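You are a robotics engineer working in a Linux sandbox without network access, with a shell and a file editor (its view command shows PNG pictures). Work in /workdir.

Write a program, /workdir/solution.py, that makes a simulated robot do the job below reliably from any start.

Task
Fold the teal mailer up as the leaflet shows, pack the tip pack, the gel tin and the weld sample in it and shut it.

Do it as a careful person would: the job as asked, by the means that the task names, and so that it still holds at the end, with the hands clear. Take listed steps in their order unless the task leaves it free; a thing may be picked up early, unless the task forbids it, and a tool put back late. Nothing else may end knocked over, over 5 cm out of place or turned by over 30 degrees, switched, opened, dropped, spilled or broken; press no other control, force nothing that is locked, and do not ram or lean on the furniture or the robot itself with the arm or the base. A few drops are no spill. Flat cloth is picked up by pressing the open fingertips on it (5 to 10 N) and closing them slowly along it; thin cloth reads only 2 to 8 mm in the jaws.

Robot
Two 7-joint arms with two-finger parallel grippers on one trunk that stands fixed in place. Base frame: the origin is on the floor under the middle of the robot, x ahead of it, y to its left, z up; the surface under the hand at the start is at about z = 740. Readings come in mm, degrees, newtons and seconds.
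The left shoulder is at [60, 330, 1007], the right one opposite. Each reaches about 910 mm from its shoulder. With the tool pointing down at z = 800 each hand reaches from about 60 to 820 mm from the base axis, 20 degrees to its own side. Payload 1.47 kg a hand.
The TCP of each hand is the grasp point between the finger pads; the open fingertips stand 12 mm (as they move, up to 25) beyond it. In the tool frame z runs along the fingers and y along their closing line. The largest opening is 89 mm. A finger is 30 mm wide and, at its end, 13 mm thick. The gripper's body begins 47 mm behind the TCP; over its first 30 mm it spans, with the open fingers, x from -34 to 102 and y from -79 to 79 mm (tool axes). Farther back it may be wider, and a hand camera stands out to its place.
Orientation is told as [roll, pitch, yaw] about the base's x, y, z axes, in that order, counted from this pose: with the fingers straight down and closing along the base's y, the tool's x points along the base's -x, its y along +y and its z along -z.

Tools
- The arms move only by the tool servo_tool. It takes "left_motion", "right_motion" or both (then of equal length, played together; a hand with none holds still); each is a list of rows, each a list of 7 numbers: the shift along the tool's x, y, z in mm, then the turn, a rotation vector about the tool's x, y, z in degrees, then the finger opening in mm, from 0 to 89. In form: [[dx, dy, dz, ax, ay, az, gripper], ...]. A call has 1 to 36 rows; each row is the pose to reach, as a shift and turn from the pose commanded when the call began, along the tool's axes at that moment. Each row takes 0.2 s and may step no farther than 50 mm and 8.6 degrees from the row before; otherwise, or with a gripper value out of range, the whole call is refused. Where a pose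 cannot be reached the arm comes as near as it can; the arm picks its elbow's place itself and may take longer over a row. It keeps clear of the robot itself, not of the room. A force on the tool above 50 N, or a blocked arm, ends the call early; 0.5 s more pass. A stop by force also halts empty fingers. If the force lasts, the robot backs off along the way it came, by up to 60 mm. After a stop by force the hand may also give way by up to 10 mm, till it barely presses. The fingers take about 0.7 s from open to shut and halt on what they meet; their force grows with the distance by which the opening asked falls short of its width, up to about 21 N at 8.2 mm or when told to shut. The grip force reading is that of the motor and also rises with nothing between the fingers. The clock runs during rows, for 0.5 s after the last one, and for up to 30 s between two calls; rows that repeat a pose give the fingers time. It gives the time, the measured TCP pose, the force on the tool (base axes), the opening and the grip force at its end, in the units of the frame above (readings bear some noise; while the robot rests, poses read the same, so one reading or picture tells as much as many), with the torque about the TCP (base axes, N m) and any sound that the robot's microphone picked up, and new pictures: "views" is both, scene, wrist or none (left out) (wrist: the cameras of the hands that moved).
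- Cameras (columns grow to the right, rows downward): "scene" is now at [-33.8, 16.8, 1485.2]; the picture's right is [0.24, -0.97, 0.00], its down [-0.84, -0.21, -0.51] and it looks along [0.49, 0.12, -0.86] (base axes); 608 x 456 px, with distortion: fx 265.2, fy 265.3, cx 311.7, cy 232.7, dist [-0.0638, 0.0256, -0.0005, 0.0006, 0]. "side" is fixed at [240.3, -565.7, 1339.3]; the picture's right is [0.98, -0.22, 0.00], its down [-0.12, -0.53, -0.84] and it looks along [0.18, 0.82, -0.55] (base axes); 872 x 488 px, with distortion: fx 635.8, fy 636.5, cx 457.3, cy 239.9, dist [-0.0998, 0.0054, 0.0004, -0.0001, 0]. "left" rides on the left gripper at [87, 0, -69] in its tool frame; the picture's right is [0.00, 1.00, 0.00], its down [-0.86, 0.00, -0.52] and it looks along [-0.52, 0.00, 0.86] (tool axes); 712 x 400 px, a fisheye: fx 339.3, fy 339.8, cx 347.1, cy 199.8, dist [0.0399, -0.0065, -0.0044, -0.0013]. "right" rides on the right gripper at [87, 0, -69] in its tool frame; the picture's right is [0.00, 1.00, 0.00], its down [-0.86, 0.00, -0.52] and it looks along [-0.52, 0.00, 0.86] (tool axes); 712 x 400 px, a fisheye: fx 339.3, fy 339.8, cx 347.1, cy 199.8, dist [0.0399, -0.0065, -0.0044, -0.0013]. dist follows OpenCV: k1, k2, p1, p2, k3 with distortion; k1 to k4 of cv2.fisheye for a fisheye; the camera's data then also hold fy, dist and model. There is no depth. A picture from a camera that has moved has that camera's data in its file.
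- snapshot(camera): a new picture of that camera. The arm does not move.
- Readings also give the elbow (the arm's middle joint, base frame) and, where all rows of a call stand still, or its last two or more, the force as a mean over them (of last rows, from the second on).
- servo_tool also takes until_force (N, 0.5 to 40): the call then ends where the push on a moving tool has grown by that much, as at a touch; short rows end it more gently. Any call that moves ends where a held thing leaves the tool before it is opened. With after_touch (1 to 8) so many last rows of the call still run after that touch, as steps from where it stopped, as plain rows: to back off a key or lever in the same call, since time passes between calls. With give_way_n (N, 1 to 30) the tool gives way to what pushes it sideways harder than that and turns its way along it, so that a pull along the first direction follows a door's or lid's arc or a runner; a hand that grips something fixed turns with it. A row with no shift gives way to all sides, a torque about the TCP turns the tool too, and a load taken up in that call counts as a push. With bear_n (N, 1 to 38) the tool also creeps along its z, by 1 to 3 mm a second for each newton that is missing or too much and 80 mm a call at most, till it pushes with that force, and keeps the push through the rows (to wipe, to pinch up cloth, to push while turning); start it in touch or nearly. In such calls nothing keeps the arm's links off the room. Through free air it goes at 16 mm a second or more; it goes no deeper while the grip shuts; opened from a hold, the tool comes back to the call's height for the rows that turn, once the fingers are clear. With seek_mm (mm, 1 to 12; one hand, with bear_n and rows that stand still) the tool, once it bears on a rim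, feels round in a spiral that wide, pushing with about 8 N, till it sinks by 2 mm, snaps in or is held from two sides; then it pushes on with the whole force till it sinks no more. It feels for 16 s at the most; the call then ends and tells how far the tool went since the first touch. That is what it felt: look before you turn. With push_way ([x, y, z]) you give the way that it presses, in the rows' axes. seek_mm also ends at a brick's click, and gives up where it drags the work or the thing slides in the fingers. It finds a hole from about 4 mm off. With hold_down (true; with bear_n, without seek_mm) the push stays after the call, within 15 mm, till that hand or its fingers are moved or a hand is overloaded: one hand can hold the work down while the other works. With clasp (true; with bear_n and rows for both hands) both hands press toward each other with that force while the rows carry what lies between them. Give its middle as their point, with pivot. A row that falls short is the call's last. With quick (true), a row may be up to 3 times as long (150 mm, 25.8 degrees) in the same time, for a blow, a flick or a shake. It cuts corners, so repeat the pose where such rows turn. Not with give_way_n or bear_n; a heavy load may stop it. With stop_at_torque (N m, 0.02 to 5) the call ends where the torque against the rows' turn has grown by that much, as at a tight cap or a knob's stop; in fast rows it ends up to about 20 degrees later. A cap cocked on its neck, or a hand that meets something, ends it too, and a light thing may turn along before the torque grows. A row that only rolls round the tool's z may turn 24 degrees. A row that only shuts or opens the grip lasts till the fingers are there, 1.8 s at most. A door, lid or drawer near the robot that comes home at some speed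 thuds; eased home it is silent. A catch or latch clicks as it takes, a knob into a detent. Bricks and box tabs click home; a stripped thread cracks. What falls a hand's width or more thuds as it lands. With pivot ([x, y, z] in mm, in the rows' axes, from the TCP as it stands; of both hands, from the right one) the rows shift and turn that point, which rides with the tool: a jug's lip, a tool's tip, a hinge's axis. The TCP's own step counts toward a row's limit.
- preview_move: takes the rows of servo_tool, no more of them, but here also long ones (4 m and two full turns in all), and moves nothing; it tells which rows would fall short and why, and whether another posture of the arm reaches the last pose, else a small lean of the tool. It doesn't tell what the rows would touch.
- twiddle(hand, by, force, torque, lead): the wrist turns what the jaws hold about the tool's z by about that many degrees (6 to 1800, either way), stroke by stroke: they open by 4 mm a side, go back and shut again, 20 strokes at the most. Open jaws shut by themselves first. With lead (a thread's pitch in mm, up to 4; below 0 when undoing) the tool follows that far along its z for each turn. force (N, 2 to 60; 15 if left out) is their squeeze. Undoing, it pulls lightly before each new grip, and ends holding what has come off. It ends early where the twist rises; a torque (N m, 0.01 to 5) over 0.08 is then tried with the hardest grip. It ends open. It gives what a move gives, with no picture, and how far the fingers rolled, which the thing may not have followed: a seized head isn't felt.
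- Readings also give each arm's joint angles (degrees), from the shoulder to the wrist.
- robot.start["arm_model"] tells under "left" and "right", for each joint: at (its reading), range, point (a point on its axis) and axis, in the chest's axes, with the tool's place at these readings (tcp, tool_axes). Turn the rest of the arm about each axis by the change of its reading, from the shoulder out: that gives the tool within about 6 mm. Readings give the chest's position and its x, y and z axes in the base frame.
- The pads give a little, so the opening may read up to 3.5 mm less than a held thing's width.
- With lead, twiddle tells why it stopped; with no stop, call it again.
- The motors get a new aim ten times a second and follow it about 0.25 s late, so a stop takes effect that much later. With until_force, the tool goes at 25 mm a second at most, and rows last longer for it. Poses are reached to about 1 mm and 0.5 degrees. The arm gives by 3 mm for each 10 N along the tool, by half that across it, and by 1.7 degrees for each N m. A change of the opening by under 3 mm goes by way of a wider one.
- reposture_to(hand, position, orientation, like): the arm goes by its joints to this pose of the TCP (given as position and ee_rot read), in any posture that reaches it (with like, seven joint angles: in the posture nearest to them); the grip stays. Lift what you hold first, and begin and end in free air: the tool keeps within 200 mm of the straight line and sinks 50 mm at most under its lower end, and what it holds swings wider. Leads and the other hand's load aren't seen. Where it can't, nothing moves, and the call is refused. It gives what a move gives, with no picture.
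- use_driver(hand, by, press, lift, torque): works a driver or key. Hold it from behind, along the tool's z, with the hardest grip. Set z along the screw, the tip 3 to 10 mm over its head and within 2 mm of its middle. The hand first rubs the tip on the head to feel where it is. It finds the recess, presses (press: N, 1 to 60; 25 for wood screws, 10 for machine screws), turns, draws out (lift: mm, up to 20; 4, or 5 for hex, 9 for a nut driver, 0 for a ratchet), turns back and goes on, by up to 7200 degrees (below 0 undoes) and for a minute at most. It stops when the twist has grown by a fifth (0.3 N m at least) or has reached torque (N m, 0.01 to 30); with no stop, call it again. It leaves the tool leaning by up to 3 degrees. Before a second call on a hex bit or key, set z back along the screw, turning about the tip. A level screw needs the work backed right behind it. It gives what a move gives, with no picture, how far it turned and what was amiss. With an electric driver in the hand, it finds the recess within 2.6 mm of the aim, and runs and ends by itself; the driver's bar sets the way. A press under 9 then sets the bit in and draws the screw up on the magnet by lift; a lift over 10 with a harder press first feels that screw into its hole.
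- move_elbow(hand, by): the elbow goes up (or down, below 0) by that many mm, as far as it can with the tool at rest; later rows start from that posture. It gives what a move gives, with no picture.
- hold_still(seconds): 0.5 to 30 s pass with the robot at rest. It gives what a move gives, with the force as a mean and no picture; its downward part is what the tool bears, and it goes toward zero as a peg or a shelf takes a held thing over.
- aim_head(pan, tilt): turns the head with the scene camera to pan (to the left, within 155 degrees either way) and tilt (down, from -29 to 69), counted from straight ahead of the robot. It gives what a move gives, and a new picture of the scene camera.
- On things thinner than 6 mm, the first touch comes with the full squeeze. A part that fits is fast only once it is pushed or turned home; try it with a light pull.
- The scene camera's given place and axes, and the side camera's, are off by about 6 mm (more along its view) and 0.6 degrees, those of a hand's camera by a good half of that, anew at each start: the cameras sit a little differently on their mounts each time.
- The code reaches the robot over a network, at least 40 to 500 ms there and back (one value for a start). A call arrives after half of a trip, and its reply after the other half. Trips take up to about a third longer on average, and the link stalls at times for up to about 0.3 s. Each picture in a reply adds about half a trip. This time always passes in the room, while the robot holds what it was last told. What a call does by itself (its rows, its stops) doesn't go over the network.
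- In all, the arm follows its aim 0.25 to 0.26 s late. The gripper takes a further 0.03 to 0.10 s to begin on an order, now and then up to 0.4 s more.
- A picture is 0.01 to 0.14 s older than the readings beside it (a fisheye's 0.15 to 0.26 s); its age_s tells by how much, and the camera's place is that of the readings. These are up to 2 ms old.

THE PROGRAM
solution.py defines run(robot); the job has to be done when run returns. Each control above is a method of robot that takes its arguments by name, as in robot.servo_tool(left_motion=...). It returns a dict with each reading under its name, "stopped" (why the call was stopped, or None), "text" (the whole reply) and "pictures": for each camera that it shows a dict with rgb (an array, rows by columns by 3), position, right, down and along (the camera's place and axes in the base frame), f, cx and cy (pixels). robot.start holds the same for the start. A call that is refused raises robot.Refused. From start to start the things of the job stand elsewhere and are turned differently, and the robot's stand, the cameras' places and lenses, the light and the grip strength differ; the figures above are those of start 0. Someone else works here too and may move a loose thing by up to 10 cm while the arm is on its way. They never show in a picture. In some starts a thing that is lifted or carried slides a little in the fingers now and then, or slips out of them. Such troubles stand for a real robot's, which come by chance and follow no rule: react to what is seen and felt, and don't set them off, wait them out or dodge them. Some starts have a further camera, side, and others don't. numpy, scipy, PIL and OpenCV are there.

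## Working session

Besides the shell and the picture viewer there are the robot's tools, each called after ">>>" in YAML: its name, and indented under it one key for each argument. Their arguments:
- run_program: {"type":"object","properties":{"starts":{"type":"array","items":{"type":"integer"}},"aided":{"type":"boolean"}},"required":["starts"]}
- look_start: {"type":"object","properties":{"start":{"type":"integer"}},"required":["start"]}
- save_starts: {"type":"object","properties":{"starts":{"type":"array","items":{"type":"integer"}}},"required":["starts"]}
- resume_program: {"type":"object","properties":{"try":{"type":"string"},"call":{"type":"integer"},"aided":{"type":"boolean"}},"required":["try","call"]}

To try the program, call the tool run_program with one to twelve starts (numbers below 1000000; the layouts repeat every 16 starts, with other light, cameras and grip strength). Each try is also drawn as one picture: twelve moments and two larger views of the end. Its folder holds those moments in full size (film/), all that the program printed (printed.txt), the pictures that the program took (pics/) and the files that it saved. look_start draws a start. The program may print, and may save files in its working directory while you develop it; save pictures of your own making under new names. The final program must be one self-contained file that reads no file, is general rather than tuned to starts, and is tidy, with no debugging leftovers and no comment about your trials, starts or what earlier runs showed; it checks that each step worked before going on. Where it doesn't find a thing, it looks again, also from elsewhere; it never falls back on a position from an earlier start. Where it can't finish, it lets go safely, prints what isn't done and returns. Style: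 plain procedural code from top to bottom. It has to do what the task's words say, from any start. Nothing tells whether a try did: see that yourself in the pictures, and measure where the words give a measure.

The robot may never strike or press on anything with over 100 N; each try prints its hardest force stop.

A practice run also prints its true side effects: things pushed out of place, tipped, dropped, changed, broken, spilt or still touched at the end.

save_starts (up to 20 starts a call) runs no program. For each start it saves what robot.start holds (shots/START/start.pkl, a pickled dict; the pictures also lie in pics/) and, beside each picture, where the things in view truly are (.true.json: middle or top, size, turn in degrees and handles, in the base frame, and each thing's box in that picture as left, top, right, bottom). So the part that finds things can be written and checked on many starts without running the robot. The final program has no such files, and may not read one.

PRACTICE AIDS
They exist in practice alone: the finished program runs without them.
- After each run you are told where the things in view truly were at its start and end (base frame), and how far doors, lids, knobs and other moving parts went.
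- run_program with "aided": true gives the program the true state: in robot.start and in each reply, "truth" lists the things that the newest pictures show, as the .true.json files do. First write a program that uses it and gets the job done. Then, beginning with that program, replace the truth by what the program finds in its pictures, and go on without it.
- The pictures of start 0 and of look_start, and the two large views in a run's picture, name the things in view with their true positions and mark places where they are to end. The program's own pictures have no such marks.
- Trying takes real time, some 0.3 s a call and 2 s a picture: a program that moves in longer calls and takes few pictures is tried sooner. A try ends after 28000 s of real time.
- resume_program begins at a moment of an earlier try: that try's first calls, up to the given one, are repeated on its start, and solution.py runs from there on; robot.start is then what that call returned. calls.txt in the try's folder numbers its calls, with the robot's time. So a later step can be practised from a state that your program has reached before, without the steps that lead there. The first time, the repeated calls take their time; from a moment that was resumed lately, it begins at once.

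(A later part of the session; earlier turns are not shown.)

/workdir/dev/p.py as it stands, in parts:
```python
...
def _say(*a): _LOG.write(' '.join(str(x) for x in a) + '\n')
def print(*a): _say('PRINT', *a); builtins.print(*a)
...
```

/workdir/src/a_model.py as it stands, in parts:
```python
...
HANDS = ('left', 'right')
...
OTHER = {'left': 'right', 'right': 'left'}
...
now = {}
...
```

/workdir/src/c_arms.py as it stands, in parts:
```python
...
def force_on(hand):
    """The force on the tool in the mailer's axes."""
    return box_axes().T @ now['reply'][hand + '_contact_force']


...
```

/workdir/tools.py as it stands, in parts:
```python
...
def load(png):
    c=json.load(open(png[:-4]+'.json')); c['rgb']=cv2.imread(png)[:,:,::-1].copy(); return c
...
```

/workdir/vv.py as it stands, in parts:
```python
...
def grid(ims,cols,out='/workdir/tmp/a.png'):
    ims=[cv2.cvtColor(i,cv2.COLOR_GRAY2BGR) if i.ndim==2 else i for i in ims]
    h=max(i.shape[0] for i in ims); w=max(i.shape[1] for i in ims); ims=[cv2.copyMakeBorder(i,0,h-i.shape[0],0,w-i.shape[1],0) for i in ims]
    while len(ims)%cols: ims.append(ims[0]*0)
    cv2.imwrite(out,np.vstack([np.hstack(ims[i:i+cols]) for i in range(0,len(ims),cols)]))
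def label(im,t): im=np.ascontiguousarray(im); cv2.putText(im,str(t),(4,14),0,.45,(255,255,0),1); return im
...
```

```bash
cd /workdir && ls runs/068_start137/pics | tail -32 | tr '\n' ' '; echo; grep -n -i -E "limit at 50|out of reach" runs/068_start135/calls.txt | cut -c1-260 | head; head -3 runs/068_start135/calls.txt | cut -c1-300
```

```text
700_left.json 700_left.png 701_right.json 701_right.png 716_left.json 716_left.png 717_right.json 717_right.png 724_left.json 724_left.png 725_right.json 725_right.png 734_left.json 734_left.png 735_right.json 735_right.png 750_left.json 750_left.png 751_right.json 751_right.png 755_left.json 755_left.png 756_right.json 756_right.png 770_left.json 770_left.png 771_right.json 771_right.png 790_left.json 790_left.png 791_right.json 791_right.png 
1 1.2 s servo_tool
2 7.2 s reposture_to
3 8.7 s servo_tool
```

View /workdir/runs/068_start137/film.png

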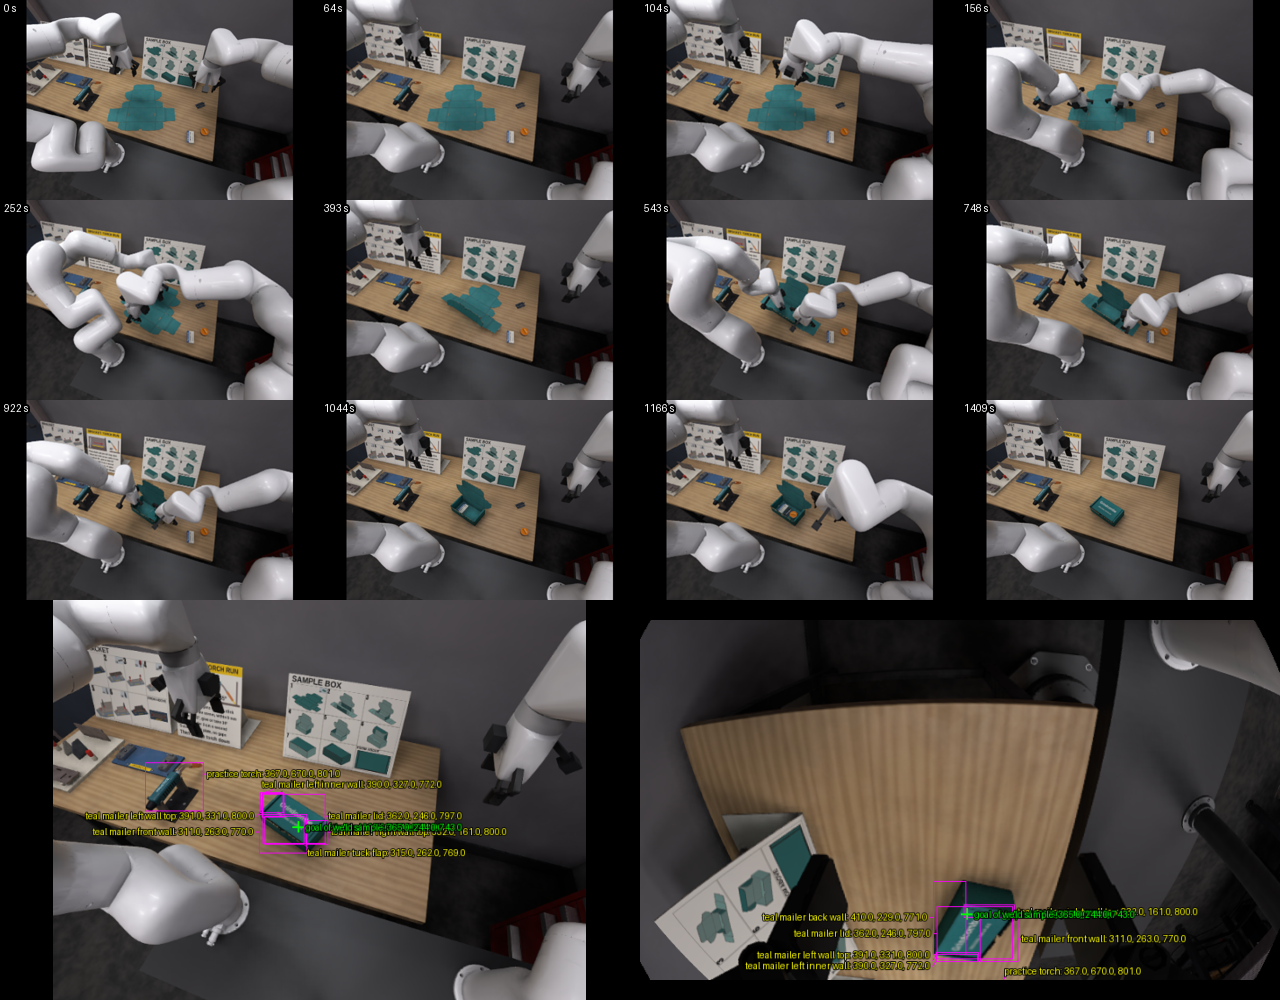

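```bash
cd /workdir && grep -v -E "servo_tool$|reposture_to$|hold_still$|snapshot$" runs/068_start135/calls.txt | head; cat runs/068_start135/printed.txt | cut -c1-200; ls runs/068_start135/film; ls runs/068_start135/pics/*.png | xargs -n1 basename | tr '\n' ' ' | cut -c1-1800
```

```text
Trouble with raising the front wall: the right hand cannot reach its place.
Trouble with turning the right ears in: stopped in row 2 (left hand): the force on the tool passed its limit at 50 N (the readings are from after the stop); the commanded pose is now the measured one.
Trouble with packing the gel tin: the gel tin has moved.
The mailer is folded, packed and shut.
00_0s.png
01_54s.png
02_140s.png
03_222s.png
04_342s.png
05_632s.png
06_782s.png
07_1050s.png
08_1297s.png
09_1525s.png
10_1904s.png
11_2040s.png
000_left.png 000_right.png 000_scene.png 000_side.png 010_scene.png 011_left.png 012_right.png 026_scene.png 027_left.png 028_right.png 035_left.png 041_left.png 048_left.png 058_right.png 064_right.png 070_right.png 077_scene.png 087_left.png 088_right.png 1011_left.png 1012_right.png 106_left.png 107_right.png 127_left.png 128_right.png 152_left.png 153_right.png 168_left.png 169_right.png 183_left.png 184_right.png 201_left.png 202_right.png 219_left.png 220_right.png 242_left.png 243_right.png 257_left.png 258_right.png 274_left.png 275_right.png 308_scene.png 309_left.png 310_right.png 319_left.png 320_right.png 352_left.png 353_right.png 368_left.png 369_right.png 377_left.png 378_right.png 395_left.png 396_right.png 411_left.png 412_right.png 420_left.png 421_right.png 439_left.png 440_right.png 455_left.png 456_right.png 471_left.png 472_right.png 487_scene.png 488_left.png 489_right.png 497_left.png 498_right.png 509_left.png 510_right.png 523_left.png 524_right.png 539_left.png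 540_right.png 557_left.png 558_right.png 571_left.png 572_right.png 587_left.png 588_right.png 605_left.png 606_right.png 621_left.png 622_right.png 629_left.png 630_right.png 653_left.png 654_right.png 680_left.png 681_right.png 696_left.png 697_right.png 704_left.png 705_right.png 727_left.png 728_right.png 756_left.png 757_right.png 766_scene.png 771_right.png 774_right.png 777_right.png 785_left.png 786_right.png 789_left.png 790_right.png 796_right.png 802_scene.png 807_right.png 810_right.png 813_right.png 820_scene.png 821_left.png 822_right.png 824_scene.png 829_right.png 832_right.png 835_right.png 843_left.png 844_right.png 847_left.png 848_right.png 854_right.png 860_scene.png 865_right.png 868_right.png 871_right.png 879_left.png 880_right.png 883_left.png 884_right.png 890_
```

View /workdir/runs/068_start135/film.png

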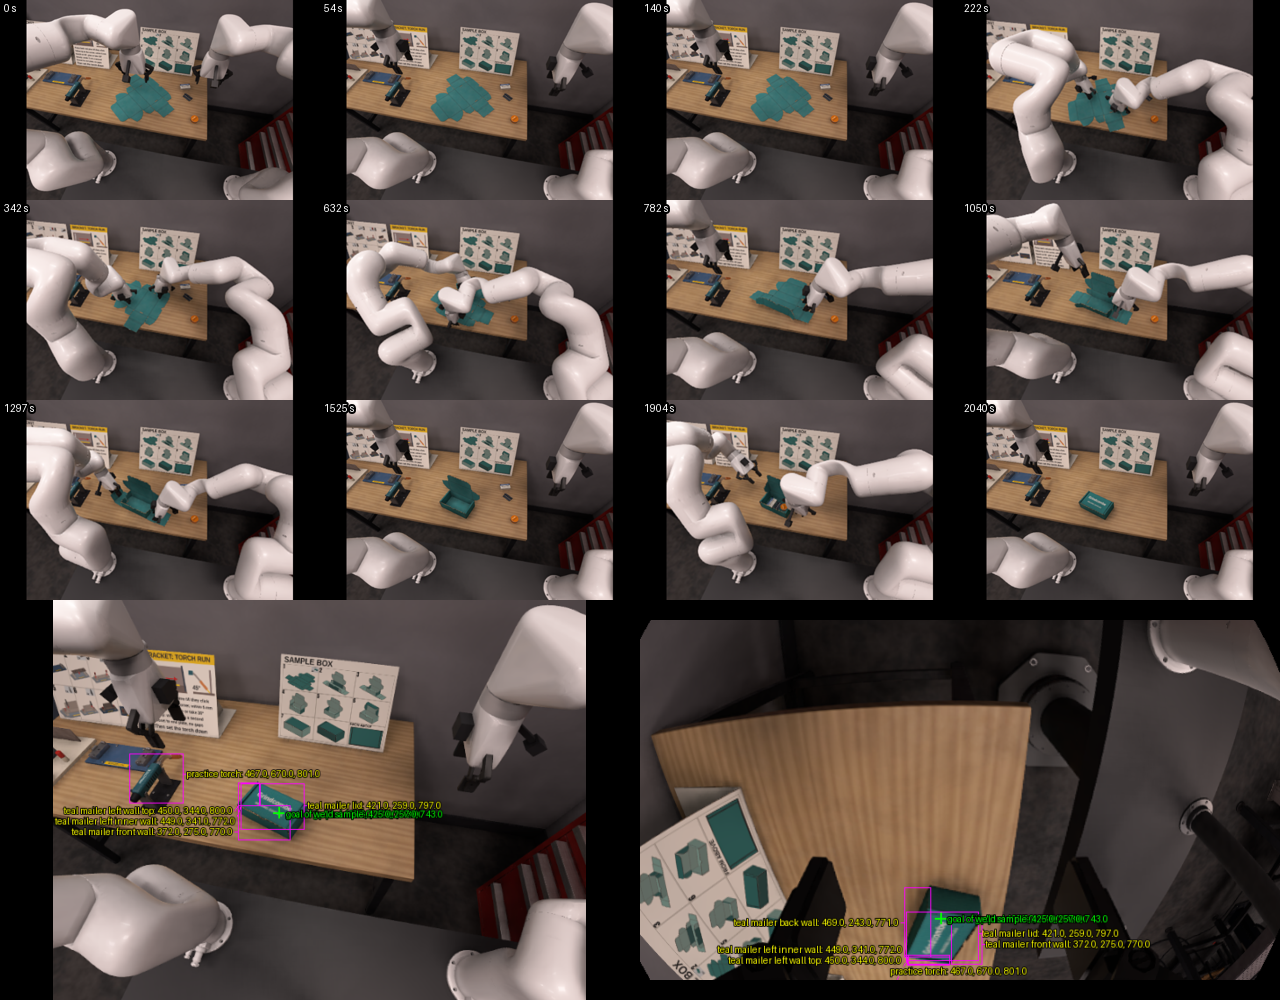

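```bash
cd /workdir && grep -n "" runs/068_start135/calls.txt | sed -n '395,470p' | cut -d: -f2 | awk '{printf "%s:%s:%s ",$1,$2,substr($4,1,5)}'; echo; python3 - <<'E'
from vv import *
import json
d='/workdir/runs/068_start135/pics/'
ims=[]
for n in ['455_left','456_right','471_left','472_right','487_scene','488_left']:
    ims.append(label(cv2.imread(d+n+'.png'),n)); j=json.load(open(d+n+'.json')); print(n,{k:v for k,v in j.items() if k in('position','clock','time')})
grid(ims,2)
E
```

```text
395:860.4:repos 396:861.9:servo 397:864.0:servo 398:867.1:repos 399:869.1:servo 400:871.0:servo 401:873.7:repos 402:876.0:servo 403:877.5:hold_ 404:878.0:snaps 405:878.7:snaps 406:881.9:servo 407:885.5:servo 408:887.0:servo 409:888.3:servo 410:889.5:servo 411:891.0:servo 412:894.3:servo 413:897.3:hold_ 414:899.4:servo 415:901.4:servo 416:904.0:servo 417:909.8:repos 418:912.4:servo 419:913.8:hold_ 420:914.2:snaps 421:914.9:snaps 422:918.7:servo 423:920.0:servo 424:921.5:servo 425:923.2:servo 426:924.8:servo 427:926.5:servo 428:929.5:servo 429:932.1:repos 430:933.6:servo 431:936.4:servo 432:941.7:repos 433:943.3:servo 434:944.7:hold_ 435:945.1:snaps 436:945.8:snaps 437:946.5:snaps 438:973.9:servo 439:976.4:repos 440:978.4:servo 441:980.4:servo 442:983.0:repos 443:985.5:servo 444:987.0:hold_ 445:987.4:snaps 446:988.1:snaps 447:991.9:servo 448:995.4:servo 449:997.0:servo 450:998.2:servo 451:999.3:servo 452:1001.5:servo 453:1007.0:repos 454:1009.3:servo 455:1010.8:hold_ 456:1011.2:snaps 457:1011.9:snaps 458:1015.2:servo 459:1018.8:servo 460:1021.7:hold_ 461:1023.9:servo 462:1025.8:servo 463:1027.8:servo 464:1032.7:servo 465:1035.6:hold_ 466:1037.8:servo 467:1039.7:servo 468:1041.8:servo 469:1043.2:hold_ 470:1043.7:snaps 
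455_left {'position': [361.9, 365.5, 994.9]}
456_right {'position': [421.4, -57.0, 860.6]}
471_left {'position': [363.6, 363.0, 829.4]}
472_right {'position': [268.0, 82.3, 913.7]}
487_scene {'position': [-27.8, 14.0, 1490.9]}
488_left {'position': [400.1, 546.6, 1148.9]}
```

View /workdir/tmp/a.png

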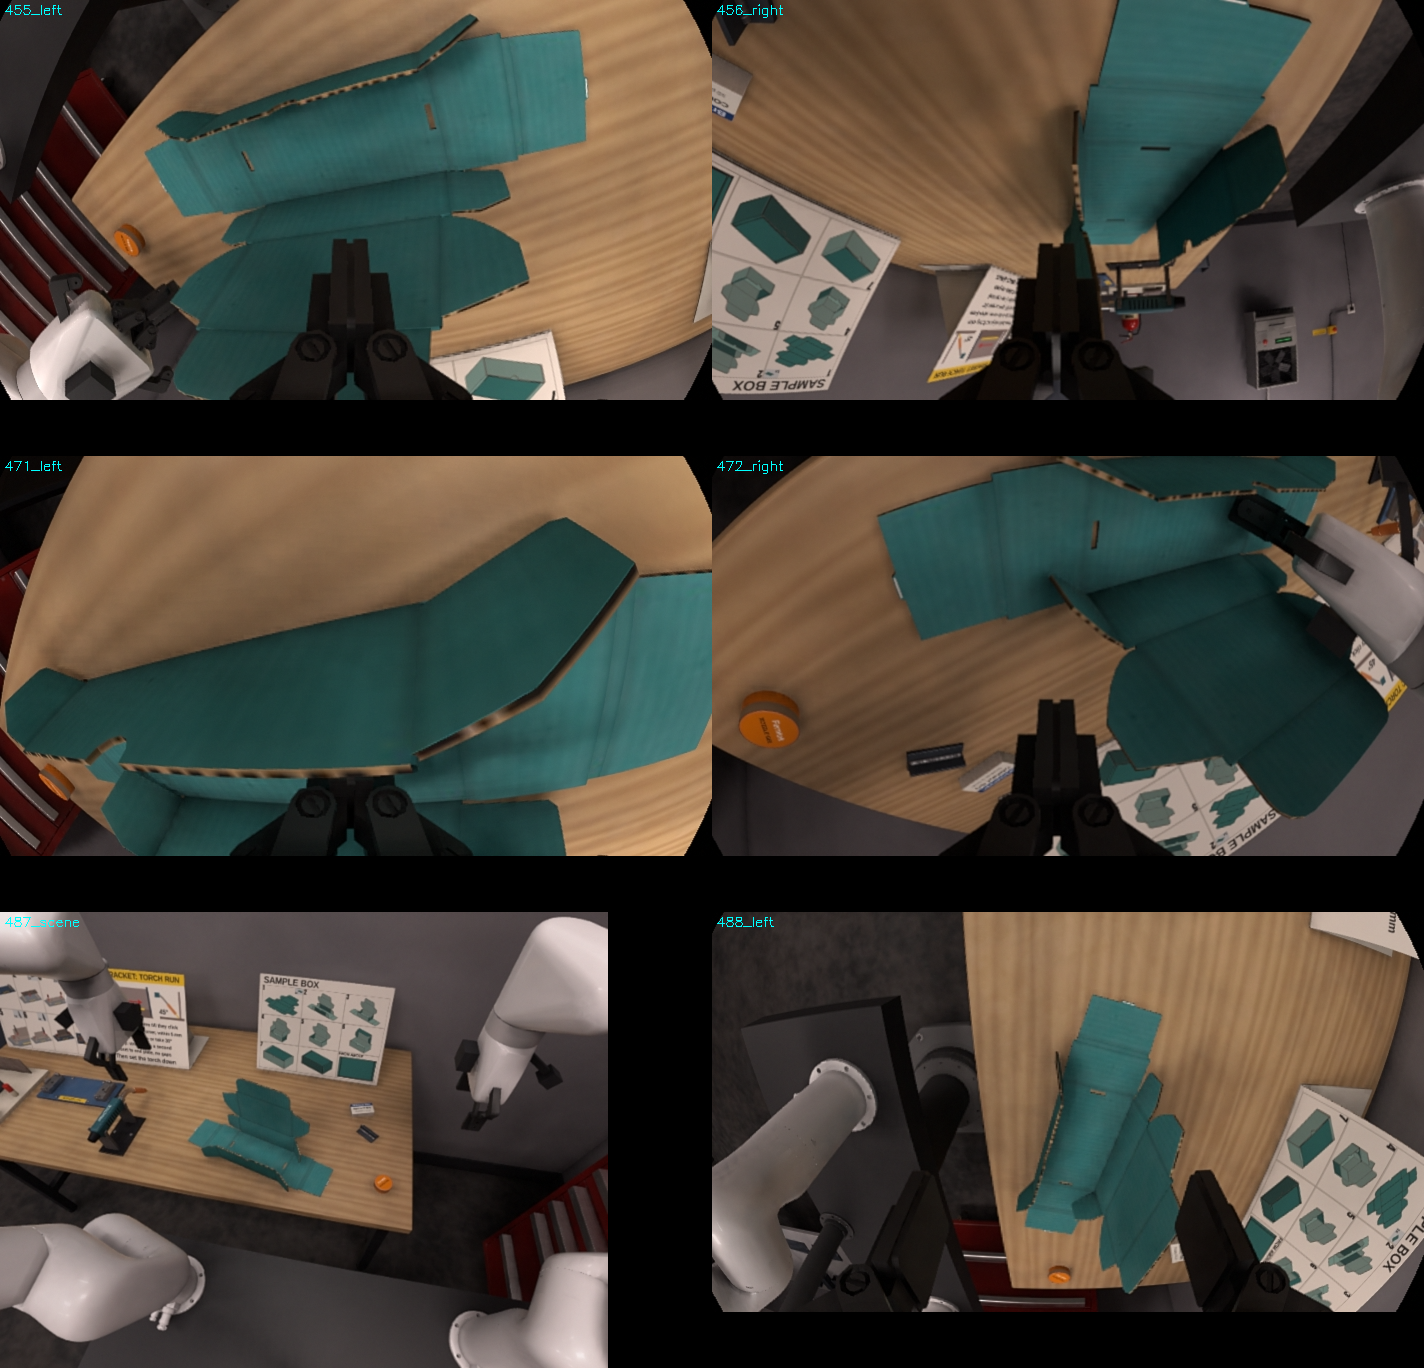

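```bash
cd /workdir && cat > dev/both.py <<'E'

_play2 = play
def play(ways, *a, **k):
    r0 = now['reply']
    try: return _play2(ways, *a, **k)
    finally:
        r = now['reply']
        for h in HANDS:
            if h not in ways:
                df = np.linalg.norm(np.subtract(r[h + '_contact_force'], r0[h + '_contact_force'])); dq = abs(np.subtract(r[h + '_joint angles'], r0[h + '_joint angles'])).max()
                if df > 5 or dq > 1: _say('   OTHER', h[0], 'F', np.round(force_on(h)), 'df %.0f dq %.1f' % (df, dq), np.round(r[h + '_joint angles']), 'elbows', r['left_elbow'], r['right_elbow'])
E
./mk p.py both.py && grep -n "_caller" dev/p.py | head -3
```

```text
23:def _caller():
37:            _say('%.0f' % r['clock'], _caller(), h[0], np.round(to_box(tip)).astype(int), 'F', np.round(force_on(h)).astype(int), 'g', gap(h), *(['gf%.0f' % r[h + '_grip_force']] if r[h + '_grip_force'] > 2 else []), 'e%.1f' % np.linalg.norm(p.tcp - now[h].tcp), _changes(), ('LIM %s' % q) if near else '', extra[:200])
45:    _D['n'] += 1; name = 'v%04d_%s' % (now['reply']['clock'], _caller().replace('<', '-'))
```

>>> run_program:
  starts: [135,134,140,141,142,143]
  aided: true

```text
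start 135: the program ran to its end; ended at 1780 s after 862 calls; force stops 0; side effects: none; picture: runs/069_start135/film.png
truly, at the start (base frame, mm): teal mailer middle [548.0, 218.0, 741.0], turned 52.0 degrees; tip pack middle [649.0, -30.0, 748.0], turned -74.0 degrees; teal mailer inside top [545.0, 220.0, 743.0], turned 52.0 degrees; gel tin middle [398.0, -109.0, 749.0], turned -41.0 degrees; weld sample middle [563.0, -55.0, 749.0], turned -126.0 degrees; teal mailer left back ear middle [416.0, 179.0, 741.0], turned to 0.0 degrees (shut 90.0, open 0.0); teal mailer left lid wing middle [359.0, 236.0, 741.0], turned to 0.0 degrees (shut 90.0, open 0.0); teal mailer back wall middle [485.0, 268.0, 741.0], turned to -0.0 degrees (shut 90.0, open 0.0); teal mailer lid middle [423.0, 317.0, 741.0], turned to -0.0 degrees (shut 90.0, open 0.0); teal mailer left outer wall middle [472.0, 122.0, 741.0], turned to -0.0 degrees (shut 90.0, open 0.0); teal mailer left wall top middle [452.0, 96.0, 741.0], turned to -0.0 degrees (shut 90.0, open 0.0); teal mailer left inner wall middle [432.0, 72.0, 741.0], turned to -0.0 degrees (shut 90.0, open 0.0); teal mailer tuck flap middle [364.0, 364.0, 741.0], turned to -0.0 degrees (shut 90.0, open 0.0); teal mailer left front ear middle [540.0, 80.0, 741.0], turned to -0.0 degrees (shut 90.0, open 0.0); teal mailer right lid wing middle [487.0, 398.0, 741.0], turned to 0.0 degrees (shut 90.0, open 0.0); teal mailer right back ear middle [556.0, 355.0, 741.0], turned to 0.0 degrees (shut 90.0, open 0.0)
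truly, at the end (base frame, mm): teal mailer middle [413.0, 276.0, 741.0], turned -106.0 degrees; tip pack middle [426.0, 318.0, 751.0], turned -16.0 degrees; teal mailer inside top [417.0, 275.0, 743.0], turned -106.0 degrees; gel tin middle [406.0, 235.0, 752.0], turned 20.0 degrees; weld sample middle [413.0, 276.0, 752.0], turned -13.0 degrees; teal mailer left wall top middle [437.0, 363.0, 800.0], turned to 83.9 degrees (shut 90.0, open 0.0); teal mailer left front ear middle [409.0, 371.0, 769.0], turned to 89.4 degrees (shut 90.0, open 0.0); teal mailer left lid wing middle [436.0, 354.0, 776.0], turned to 91.8 degrees (shut 90.0, open 0.0); teal mailer left outer wall middle [438.0, 366.0, 771.0], turned to 89.5 degrees (shut 90.0, open 0.0); teal mailer left inner wall middle [436.0, 359.0, 772.0], turned to 95.4 degrees (shut 90.0, open 0.0); practice torch middle [467.0, 670.0, 801.0], turned -90.0 degrees; teal mailer left back ear middle [464.0, 355.0, 769.0], turned to 89.5 degrees (shut 90.0, open 0.0); teal mailer lid middle [413.0, 276.0, 797.0], turned to 91.3 degrees (shut 90.0, open 0.0); teal mailer front wall middle [363.0, 290.0, 770.0], turned to 89.0 degrees (shut 90.0, open 0.0); teal mailer tuck flap middle [366.0, 289.0, 769.0], turned to 88.2 degrees (shut 90.0, open 0.0); teal mailer back wall middle [462.0, 262.0, 771.0], turned to 91.3 degrees (shut 90.0, open 0.0)
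truly, parts that move: teal mailer left back ear turns from 90 (shut) to 0 (open) degrees: 0 at the start, -24.2 to 143.9 on the way, 89.5 at the end; teal mailer left lid wing turns from 90 (shut) to 0 (open) degrees: 0 at the start, 0 to 164.5 on the way, 91.8 at the end; teal mailer back wall turns from 90 (shut) to 0 (open) degrees: -0 at the start, -0 to 146.6 on the way, 91.3 at the end; teal mailer lid turns from 90 (shut) to 0 (open) degrees: -0 at the start, -2.4 to 91.3 on the way, 91.3 at the end; teal mailer left outer wall turns from 90 (shut) to 0 (open) degrees: -0 at the start, -0.1 to 90.5 on the way, 89.5 at the end; teal mailer left wall top turns from 90 (shut) to 0 (open) degrees: -0 at the start, -0 to 91.6 on the way, 83.9 at the end; teal mailer left inner wall turns from 90 (shut) to 0 (open) degrees: -0 at the start, -7.2 to 111.6 on the way, 95.4 at the end; teal mailer tuck flap turns from 90 (shut) to 0 (open) degrees: -0 at the start, -0 to 118.3 on the way, 88.2 at the end
The mailer is folded, packed and shut.

start 134: the program ran to its end; ended at 1447 s after 738 calls; force stops 0; side effects: none; picture: runs/069_start134/film.png
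truly, at the start (base frame, mm): teal mailer middle [356.0, 191.0, 741.0], turned -87.0 degrees; tip pack middle [318.0, -100.0, 748.0], turned 40.0 degrees; teal mailer inside top [360.0, 192.0, 743.0], turned -87.0 degrees; gel tin middle [546.0, 7.0, 749.0], turned -179.0 degrees; weld sample middle [474.0, -100.0, 749.0], turned 172.0 degrees; teal mailer left back ear middle [429.0, 308.0, 741.0], turned to 0.0 degrees (shut 90.0, open 0.0); teal mailer left lid wing middle [510.0, 303.0, 741.0], turned to 0.0 degrees (shut 90.0, open 0.0); teal mailer left outer wall middle [349.0, 314.0, 741.0], turned to -0.0 degrees (shut 90.0, open 0.0); teal mailer back wall middle [436.0, 196.0, 741.0], turned to -0.0 degrees (shut 90.0, open 0.0); teal mailer left wall top middle [348.0, 346.0, 741.0], turned to -0.0 degrees (shut 90.0, open 0.0); teal mailer lid middle [515.0, 200.0, 741.0], turned to -0.0 degrees (shut 90.0, open 0.0); teal mailer left inner wall middle [346.0, 378.0, 741.0], turned to -0.0 degrees (shut 90.0, open 0.0); teal mailer left front ear middle [271.0, 300.0, 741.0], turned to -0.0 degrees (shut 90.0, open 0.0); teal mailer tuck flap middle [590.0, 204.0, 741.0], turned to -0.0 degrees (shut 90.0, open 0.0); teal mailer front wall middle [275.0, 187.0, 741.0], turned to 0.0 degrees (shut 90.0, open 0.0); teal mailer right inner wall middle [365.0, 5.0, 741.0], turned to -0.0 degrees (shut 90.0, open 0.0)
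truly, at the end (base frame, mm): teal mailer middle [379.0, 255.0, 741.0], turned -110.0 degrees; tip pack middle [394.0, 298.0, 751.0], turned 159.0 degrees; teal mailer inside top [383.0, 254.0, 743.0], turned -110.0 degrees; gel tin middle [367.0, 218.0, 752.0], turned -121.0 degrees; weld sample middle [378.0, 259.0, 752.0], turned 160.0 degrees; teal mailer left wall top middle [409.0, 340.0, 800.0], turned to 79.5 degrees (shut 90.0, open 0.0); teal mailer left front ear middle [380.0, 351.0, 771.0], turned to 89.4 degrees (shut 90.0, open 0.0); teal mailer left lid wing middle [407.0, 331.0, 776.0], turned to 92.0 degrees (shut 90.0, open 0.0); practice torch middle [417.0, 670.0, 801.0], turned -90.0 degrees; teal mailer left outer wall middle [410.0, 343.0, 771.0], turned to 89.6 degrees (shut 90.0, open 0.0); teal mailer left inner wall middle [408.0, 337.0, 773.0], turned to 99.7 degrees (shut 90.0, open 0.0); teal mailer left back ear middle [436.0, 330.0, 769.0], turned to 89.5 degrees (shut 90.0, open 0.0); teal mailer lid middle [379.0, 255.0, 797.0], turned to 91.3 degrees (shut 90.0, open 0.0); teal mailer front wall middle [329.0, 273.0, 770.0], turned to 86.2 degrees (shut 90.0, open 0.0); teal mailer tuck flap middle [333.0, 272.0, 769.0], turned to 88.1 degrees (shut 90.0, open 0.0); teal mailer back wall middle [427.0, 238.0, 771.0], turned to 91.3 degrees (shut 90.0, open 0.0)
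truly, parts that move: teal mailer left back ear turns from 90 (shut) to 0 (open) degrees: 0 at the start, -27.8 to 143 on the way, 89.5 at the end; teal mailer left lid wing turns from 90 (shut) to 0 (open) degrees: 0 at the start, 0 to 161.7 on the way, 92 at the end; teal mailer left outer wall turns from 90 (shut) to 0 (open) degrees: -0 at the start, -0 to 90.5 on the way, 89.6 at the end; teal mailer back wall turns from 90 (shut) to 0 (open) degrees: -0 at the start, -0 to 148.1 on the way, 91.3 at the end; teal mailer left wall top turns from 90 (shut) to 0 (open) degrees: -0 at the start, -0 to 94.3 on the way, 79.5 at the end; teal mailer lid turns from 90 (shut) to 0 (open) degrees: -0 at the start, -2.9 to 91.3 on the way, 91.3 at the end; teal mailer left inner wall turns from 90 (shut) to 0 (open) degrees: -0 at the start, -12.6 to 119 on the way, 99.7 at the end; teal mailer left front ear turns from 90 (shut) to 0 (open) degrees: -0 at the start, -28.8 to 154 on the way, 89.4 at the end
The mailer is folded, packed and shut.

start 140: the program ran to its end; ended at 1361 s after 773 calls; force stops 0; side effects: none; picture: runs/069_start140/film.png
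truly, at the start (base frame, mm): teal mailer middle [402.0, 185.0, 741.0], turned -52.0 degrees; tip pack middle [287.0, -97.0, 748.0], turned -6.0 degrees; teal mailer inside top [405.0, 187.0, 743.0], turned -52.0 degrees; gel tin middle [444.0, -77.0, 749.0], turned -74.0 degrees; weld sample middle [545.0, -191.0, 749.0], turned 178.0 degrees; leaflet middle [747.0, 175.0, 873.0], turned -88.0 degrees; teal mailer right lid wing middle [591.0, 203.0, 741.0], turned to 0.0 degrees (shut 90.0, open 0.0); teal mailer tuck flap middle [586.0, 331.0, 741.0], turned to -0.0 degrees (shut 90.0, open 0.0); teal mailer lid middle [527.0, 284.0, 741.0], turned to -0.0 degrees (shut 90.0, open 0.0); teal mailer right back ear middle [533.0, 146.0, 741.0], turned to 0.0 degrees (shut 90.0, open 0.0); teal mailer back wall middle [465.0, 235.0, 741.0], turned to -0.0 degrees (shut 90.0, open 0.0); teal mailer left lid wing middle [463.0, 365.0, 741.0], turned to 0.0 degrees (shut 90.0, open 0.0); teal mailer right outer wall middle [478.0, 89.0, 741.0], turned to -0.0 degrees (shut 90.0, open 0.0); teal mailer right wall top middle [498.0, 64.0, 741.0], turned to -0.0 degrees (shut 90.0, open 0.0); teal mailer left back ear middle [394.0, 322.0, 741.0], turned to 0.0 degrees (shut 90.0, open 0.0); teal mailer right inner wall middle [517.0, 39.0, 741.0], turned to -0.0 degrees (shut 90.0, open 0.0)
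truly, at the end (base frame, mm): teal mailer middle [367.0, 237.0, 741.0], turned -113.0 degrees; tip pack middle [386.0, 276.0, 751.0], turned -24.0 degrees; teal mailer inside top [371.0, 235.0, 743.0], turned -113.0 degrees; gel tin middle [353.0, 198.0, 752.0], turned -19.0 degrees; weld sample middle [368.0, 238.0, 752.0], turned -24.0 degrees; practice torch middle [366.0, 620.0, 801.0], turned -90.0 degrees; teal mailer left wall top middle [402.0, 320.0, 800.0], turned to 76.0 degrees (shut 90.0, open 0.0); teal mailer left front ear middle [374.0, 332.0, 770.0], turned to 89.4 degrees (shut 90.0, open 0.0); teal mailer left lid wing middle [400.0, 313.0, 776.0], turned to 89.4 degrees (shut 90.0, open 0.0); teal mailer left outer wall middle [403.0, 323.0, 771.0], turned to 89.7 degrees (shut 90.0, open 0.0); teal mailer left inner wall middle [400.0, 317.0, 773.0], turned to 103.1 degrees (shut 90.0, open 0.0); teal mailer left back ear middle [428.0, 309.0, 769.0], turned to 89.5 degrees (shut 90.0, open 0.0); teal mailer lid middle [368.0, 237.0, 797.0], turned to 91.3 degrees (shut 90.0, open 0.0); teal mailer front wall middle [318.0, 257.0, 770.0], turned to 86.6 degrees (shut 90.0, open 0.0); teal mailer tuck flap middle [322.0, 256.0, 769.0], turned to 88.2 degrees (shut 90.0, open 0.0); teal mailer back wall middle [414.0, 217.0, 771.0], turned to 91.3 degrees (shut 90.0, open 0.0)
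truly, parts that move: teal mailer right lid wing turns from 90 (shut) to 0 (open) degrees: 0 at the start, -0.1 to 158.6 on the way, 89.6 at the end; teal mailer tuck flap turns from 90 (shut) to 0 (open) degrees: -0 at the start, -3.4 to 113.1 on the way, 88.2 at the end; teal mailer lid turns from 90 (shut) to 0 (open) degrees: -0 at the start, -0.5 to 91.3 on the way, 91.3 at the end; teal mailer right back ear turns from 90 (shut) to 0 (open) degrees: 0 at the start, -19.9 to 144.8 on the way, 89.5 at the end; teal mailer back wall turns from 90 (shut) to 0 (open) degrees: -0 at the start, -0 to 145.1 on the way, 91.3 at the end; teal mailer left lid wing turns from 90 (shut) to 0 (open) degrees: 0 at the start, 0 to 158.2 on the way, 89.4 at the end; teal mailer right outer wall turns from 90 (shut) to 0 (open) degrees: -0 at the start, -0.1 to 90.5 on the way, 89.5 at the end; teal mailer right wall top turns from 90 (shut) to 0 (open) degrees: -0 at the start, -0.5 to 93.6 on the way, 83.4 at the end
Trouble with packing the tip pack: the tip pack has moved.
The mailer is folded, packed and shut.

start 141: the program ran to its end; ended at 1514 s after 794 calls; force stops 0; side effects: none; picture: runs/069_start141/film.png
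truly, at the start (base frame, mm): teal mailer middle [322.0, 253.0, 741.0], turned -81.0 degrees; tip pack middle [559.0, -61.0, 748.0], turned 146.0 degrees; teal mailer inside top [326.0, 253.0, 743.0], turned -81.0 degrees; gel tin middle [412.0, -13.0, 749.0], turned 152.0 degrees; weld sample middle [265.0, -24.0, 749.0], turned -129.0 degrees; teal mailer left lid wing middle [463.0, 380.0, 741.0], turned to 0.0 degrees (shut 90.0, open 0.0); teal mailer left back ear middle [382.0, 376.0, 741.0], turned to 0.0 degrees (shut 90.0, open 0.0); teal mailer back wall middle [401.0, 266.0, 741.0], turned to -0.0 degrees (shut 90.0, open 0.0); teal mailer lid middle [479.0, 278.0, 741.0], turned to -0.0 degrees (shut 90.0, open 0.0); teal mailer left outer wall middle [302.0, 374.0, 741.0], turned to -0.0 degrees (shut 90.0, open 0.0); teal mailer tuck flap middle [553.0, 290.0, 741.0], turned to -0.0 degrees (shut 90.0, open 0.0); teal mailer left wall top middle [297.0, 406.0, 741.0], turned to -0.0 degrees (shut 90.0, open 0.0); teal mailer left inner wall middle [292.0, 437.0, 741.0], turned to -0.0 degrees (shut 90.0, open 0.0); teal mailer right lid wing middle [496.0, 176.0, 741.0], turned to 0.0 degrees (shut 90.0, open 0.0); teal mailer right back ear middle [418.0, 154.0, 741.0], turned to 0.0 degrees (shut 90.0, open 0.0); teal mailer left front ear middle [226.0, 351.0, 741.0], turned to -0.0 degrees (shut 90.0, open 0.0)
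truly, at the end (base frame, mm): teal mailer middle [357.0, 244.0, 741.0], turned -113.0 degrees; tip pack middle [380.0, 283.0, 751.0], turned 157.0 degrees; teal mailer inside top [361.0, 243.0, 743.0], turned -113.0 degrees; gel tin middle [342.0, 205.0, 752.0], turned 157.0 degrees; teal mailer left wall top middle [392.0, 328.0, 800.0], turned to 77.2 degrees (shut 90.0, open 0.0); teal mailer left front ear middle [364.0, 339.0, 770.0], turned to 89.4 degrees (shut 90.0, open 0.0); teal mailer left lid wing middle [389.0, 319.0, 776.0], turned to 92.3 degrees (shut 90.0, open 0.0); teal mailer left outer wall middle [393.0, 331.0, 771.0], turned to 89.7 degrees (shut 90.0, open 0.0); teal mailer left inner wall middle [390.0, 324.0, 773.0], turned to 101.9 degrees (shut 90.0, open 0.0); practice torch middle [366.0, 670.0, 801.0], turned -90.0 degrees; teal mailer left back ear middle [418.0, 317.0, 769.0], turned to 89.5 degrees (shut 90.0, open 0.0); teal mailer lid middle [357.0, 244.0, 797.0], turned to 91.3 degrees (shut 90.0, open 0.0); teal mailer front wall middle [308.0, 265.0, 770.0], turned to 87.0 degrees (shut 90.0, open 0.0); teal mailer tuck flap middle [312.0, 263.0, 769.0], turned to 88.2 degrees (shut 90.0, open 0.0); teal mailer back wall middle [404.0, 225.0, 771.0], turned to 91.3 degrees (shut 90.0, open 0.0); teal mailer right wall top middle [323.0, 161.0, 800.0], turned to 84.2 degrees (shut 90.0, open 0.0)
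truly, parts that move: teal mailer left lid wing turns from 90 (shut) to 0 (open) degrees: 0 at the start, 0 to 162 on the way, 92.3 at the end; teal mailer left back ear turns from 90 (shut) to 0 (open) degrees: 0 at the start, -23.6 to 142.4 on the way, 89.5 at the end; teal mailer back wall turns from 90 (shut) to 0 (open) degrees: -0 at the start, -0 to 146.4 on the way, 91.3 at the end; teal mailer lid turns from 90 (shut) to 0 (open) degrees: -0 at the start, -2.2 to 91.3 on the way, 91.3 at the end; teal mailer left outer wall turns from 90 (shut) to 0 (open) degrees: -0 at the start, -0.1 to 91 on the way, 89.7 at the end; teal mailer tuck flap turns from 90 (shut) to 0 (open) degrees: -0 at the start, -1.9 to 121.9 on the way, 88.2 at the end; teal mailer left wall top turns from 90 (shut) to 0 (open) degrees: -0 at the start, -0 to 88.5 on the way, 77.2 at the end; teal mailer left inner wall turns from 90 (shut) to 0 (open) degrees: -0 at the start, -9.8 to 118.8 on the way, 101.9 at the end
Trouble with packing the weld sample: the weld sample has moved.
The mailer is folded, packed and shut.

start 142: the program ran to its end; ended at 1352 s after 763 calls; force stops 0; side effects: none; picture: runs/069_start142/film.png
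truly, at the start (base frame, mm): teal mailer middle [436.0, 188.0, 741.0], turned -71.0 degrees; tip pack middle [380.0, -166.0, 748.0], turned -162.0 degrees; teal mailer inside top [439.0, 189.0, 743.0], turned -71.0 degrees; gel tin middle [392.0, -34.0, 749.0], turned -1.0 degrees; weld sample middle [536.0, -146.0, 749.0], turned -135.0 degrees; teal mailer left lid wing middle [553.0, 337.0, 741.0], turned to 0.0 degrees (shut 90.0, open 0.0); teal mailer left back ear middle [473.0, 320.0, 741.0], turned to 0.0 degrees (shut 90.0, open 0.0); teal mailer lid middle [586.0, 240.0, 741.0], turned to -0.0 degrees (shut 90.0, open 0.0); teal mailer back wall middle [512.0, 214.0, 741.0], turned to -0.0 degrees (shut 90.0, open 0.0); teal mailer tuck flap middle [657.0, 265.0, 741.0], turned to -0.0 degrees (shut 90.0, open 0.0); teal mailer left outer wall middle [395.0, 303.0, 741.0], turned to -0.0 degrees (shut 90.0, open 0.0); teal mailer left wall top middle [385.0, 334.0, 741.0], turned to -0.0 degrees (shut 90.0, open 0.0); teal mailer left inner wall middle [374.0, 364.0, 741.0], turned to -0.0 degrees (shut 90.0, open 0.0); teal mailer right lid wing middle [620.0, 143.0, 741.0], turned to 0.0 degrees (shut 90.0, open 0.0); teal mailer right back ear middle [547.0, 107.0, 741.0], turned to 0.0 degrees (shut 90.0, open 0.0); leaflet middle [805.0, 221.0, 873.0], turned -92.0 degrees
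truly, at the end (base frame, mm): teal mailer middle [373.0, 228.0, 741.0], turned -113.0 degrees; tip pack middle [392.0, 272.0, 751.0], turned -24.0 degrees; teal mailer inside top [376.0, 227.0, 743.0], turned -113.0 degrees; gel tin middle [355.0, 192.0, 752.0], turned 51.0 degrees; weld sample middle [376.0, 233.0, 752.0], turned -24.0 degrees; practice torch middle [416.0, 620.0, 801.0], turned -90.0 degrees; teal mailer left wall top middle [408.0, 311.0, 800.0], turned to 76.1 degrees (shut 90.0, open 0.0); teal mailer left front ear middle [381.0, 323.0, 770.0], turned to 89.5 degrees (shut 90.0, open 0.0); teal mailer left lid wing middle [406.0, 303.0, 776.0], turned to 89.4 degrees (shut 90.0, open 0.0); teal mailer left outer wall middle [409.0, 314.0, 771.0], turned to 89.7 degrees (shut 90.0, open 0.0); teal mailer left inner wall middle [407.0, 308.0, 773.0], turned to 103.0 degrees (shut 90.0, open 0.0); teal mailer left back ear middle [434.0, 300.0, 769.0], turned to 89.5 degrees (shut 90.0, open 0.0); teal mailer lid middle [373.0, 228.0, 797.0], turned to 91.3 degrees (shut 90.0, open 0.0); teal mailer front wall middle [324.0, 249.0, 770.0], turned to 88.2 degrees (shut 90.0, open 0.0); teal mailer tuck flap middle [328.0, 248.0, 769.0], turned to 88.2 degrees (shut 90.0, open 0.0); teal mailer back wall middle [419.0, 208.0, 771.0], turned to 91.3 degrees (shut 90.0, open 0.0)
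truly, parts that move: teal mailer left lid wing turns from 90 (shut) to 0 (open) degrees: 0 at the start, 0 to 158.2 on the way, 89.4 at the end; teal mailer left back ear turns from 90 (shut) to 0 (open) degrees: 0 at the start, -23.8 to 143.9 on the way, 89.5 at the end; teal mailer lid turns from 90 (shut) to 0 (open) degrees: -0 at the start, -1.8 to 91.3 on the way, 91.3 at the end; teal mailer back wall turns from 90 (shut) to 0 (open) degrees: -0 at the start, -0 to 146.5 on the way, 91.3 at the end; teal mailer tuck flap turns from 90 (shut) to 0 (open) degrees: -0 at the start, -3.1 to 116.3 on the way, 88.2 at the end; teal mailer left outer wall turns from 90 (shut) to 0 (open) degrees: -0 at the start, -0.1 to 90.5 on the way, 89.7 at the end; teal mailer left wall top turns from 90 (shut) to 0 (open) degrees: -0 at the start, -1.8 to 87.2 on the way, 76.1 at the end; teal mailer left inner wall turns from 90 (shut) to 0 (open) degrees: -0 at the start, -3 to 117.6 on the way, 103 at the end
The mailer is folded, packed and shut.

start 143: the program ran to its end; ended at 1309 s after 807 calls; force stops 0; side effects: none; picture: runs/069_start143/film.png
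truly, at the start (base frame, mm): teal mailer middle [353.0, 271.0, 741.0], turned -76.0 degrees; tip pack middle [348.0, -20.0, 748.0], turned 45.0 degrees; teal mailer inside top [357.0, 272.0, 743.0], turned -76.0 degrees; gel tin middle [620.0, -38.0, 749.0], turned -23.0 degrees; weld sample middle [495.0, 57.0, 749.0], turned -20.0 degrees; teal mailer left lid wing middle [483.0, 409.0, 741.0], turned to 0.0 degrees (shut 90.0, open 0.0); teal mailer left back ear middle [403.0, 399.0, 741.0], turned to 0.0 degrees (shut 90.0, open 0.0); teal mailer right inner wall middle [397.0, 90.0, 741.0], turned to -0.0 degrees (shut 90.0, open 0.0); practice torch middle [416.0, 720.0, 801.0], turned -90.0 degrees; teal mailer right wall top middle [389.0, 120.0, 741.0], turned to -0.0 degrees (shut 90.0, open 0.0); teal mailer left inner wall middle [309.0, 452.0, 741.0], turned to -0.0 degrees (shut 90.0, open 0.0); teal mailer left wall top middle [316.0, 421.0, 741.0], turned to -0.0 degrees (shut 90.0, open 0.0); teal mailer left outer wall middle [324.0, 390.0, 741.0], turned to -0.0 degrees (shut 90.0, open 0.0); teal mailer right outer wall middle [382.0, 152.0, 741.0], turned to -0.0 degrees (shut 90.0, open 0.0); teal mailer lid middle [508.0, 309.0, 741.0], turned to -0.0 degrees (shut 90.0, open 0.0); teal mailer right front ear middle [302.0, 143.0, 741.0], turned to -0.0 degrees (shut 90.0, open 0.0)
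truly, at the end (base frame, mm): teal mailer middle [373.0, 279.0, 741.0], turned -104.0 degrees; tip pack middle [386.0, 322.0, 751.0], turned 164.0 degrees; teal mailer inside top [377.0, 278.0, 743.0], turned -104.0 degrees; gel tin middle [363.0, 238.0, 752.0], turned 49.0 degrees; weld sample middle [372.0, 281.0, 752.0], turned -16.0 degrees; teal mailer left wall top middle [394.0, 367.0, 800.0], turned to 76.8 degrees (shut 90.0, open 0.0); teal mailer left lid wing middle [394.0, 358.0, 776.0], turned to 92.7 degrees (shut 90.0, open 0.0); teal mailer left inner wall middle [394.0, 363.0, 773.0], turned to 102.3 degrees (shut 90.0, open 0.0); teal mailer left outer wall middle [395.0, 370.0, 771.0], turned to 89.7 degrees (shut 90.0, open 0.0); teal mailer left front ear middle [365.0, 374.0, 770.0], turned to 89.4 degrees (shut 90.0, open 0.0); teal mailer left back ear middle [422.0, 360.0, 769.0], turned to 89.5 degrees (shut 90.0, open 0.0); teal mailer lid middle [374.0, 279.0, 797.0], turned to 91.9 degrees (shut 90.0, open 0.0); teal mailer front wall middle [321.0, 292.0, 770.0], turned to 86.8 degrees (shut 90.0, open 0.0); teal mailer tuck flap middle [326.0, 291.0, 769.0], turned to 87.5 degrees (shut 90.0, open 0.0); teal mailer back wall middle [423.0, 267.0, 771.0], turned to 90.7 degrees (shut 90.0, open 0.0); practice torch middle [416.0, 720.0, 801.0], turned -90.0 degrees
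truly, parts that move: teal mailer left lid wing turns from 90 (shut) to 0 (open) degrees: 0 at the start, 0 to 166 on the way, 92.7 at the end; teal mailer left back ear turns from 90 (shut) to 0 (open) degrees: 0 at the start, -24.2 to 143.3 on the way, 89.5 at the end; teal mailer right inner wall turns from 90 (shut) to 0 (open) degrees: -0 at the start, -7.4 to 113.4 on the way, 96 at the end; teal mailer right wall top turns from 90 (shut) to 0 (open) degrees: -0 at the start, -0.5 to 90.8 on the way, 83.2 at the end; teal mailer left inner wall turns from 90 (shut) to 0 (open) degrees: -0 at the start, -5.3 to 117.1 on the way, 102.3 at the end; teal mailer left wall top turns from 90 (shut) to 0 (open) degrees: -0 at the start, -0 to 86.4 on the way, 76.8 at the end; teal mailer left outer wall turns from 90 (shut) to 0 (open) degrees: -0 at the start, -0.1 to 90.6 on the way, 89.7 at the end; teal mailer right outer wall turns from 90 (shut) to 0 (open) degrees: -0 at the start, -0.1 to 90.5 on the way, 89.5 at the end
Trouble with shutting the lid: the lid stands at 46 degrees.
The mailer is folded, packed and shut.
```

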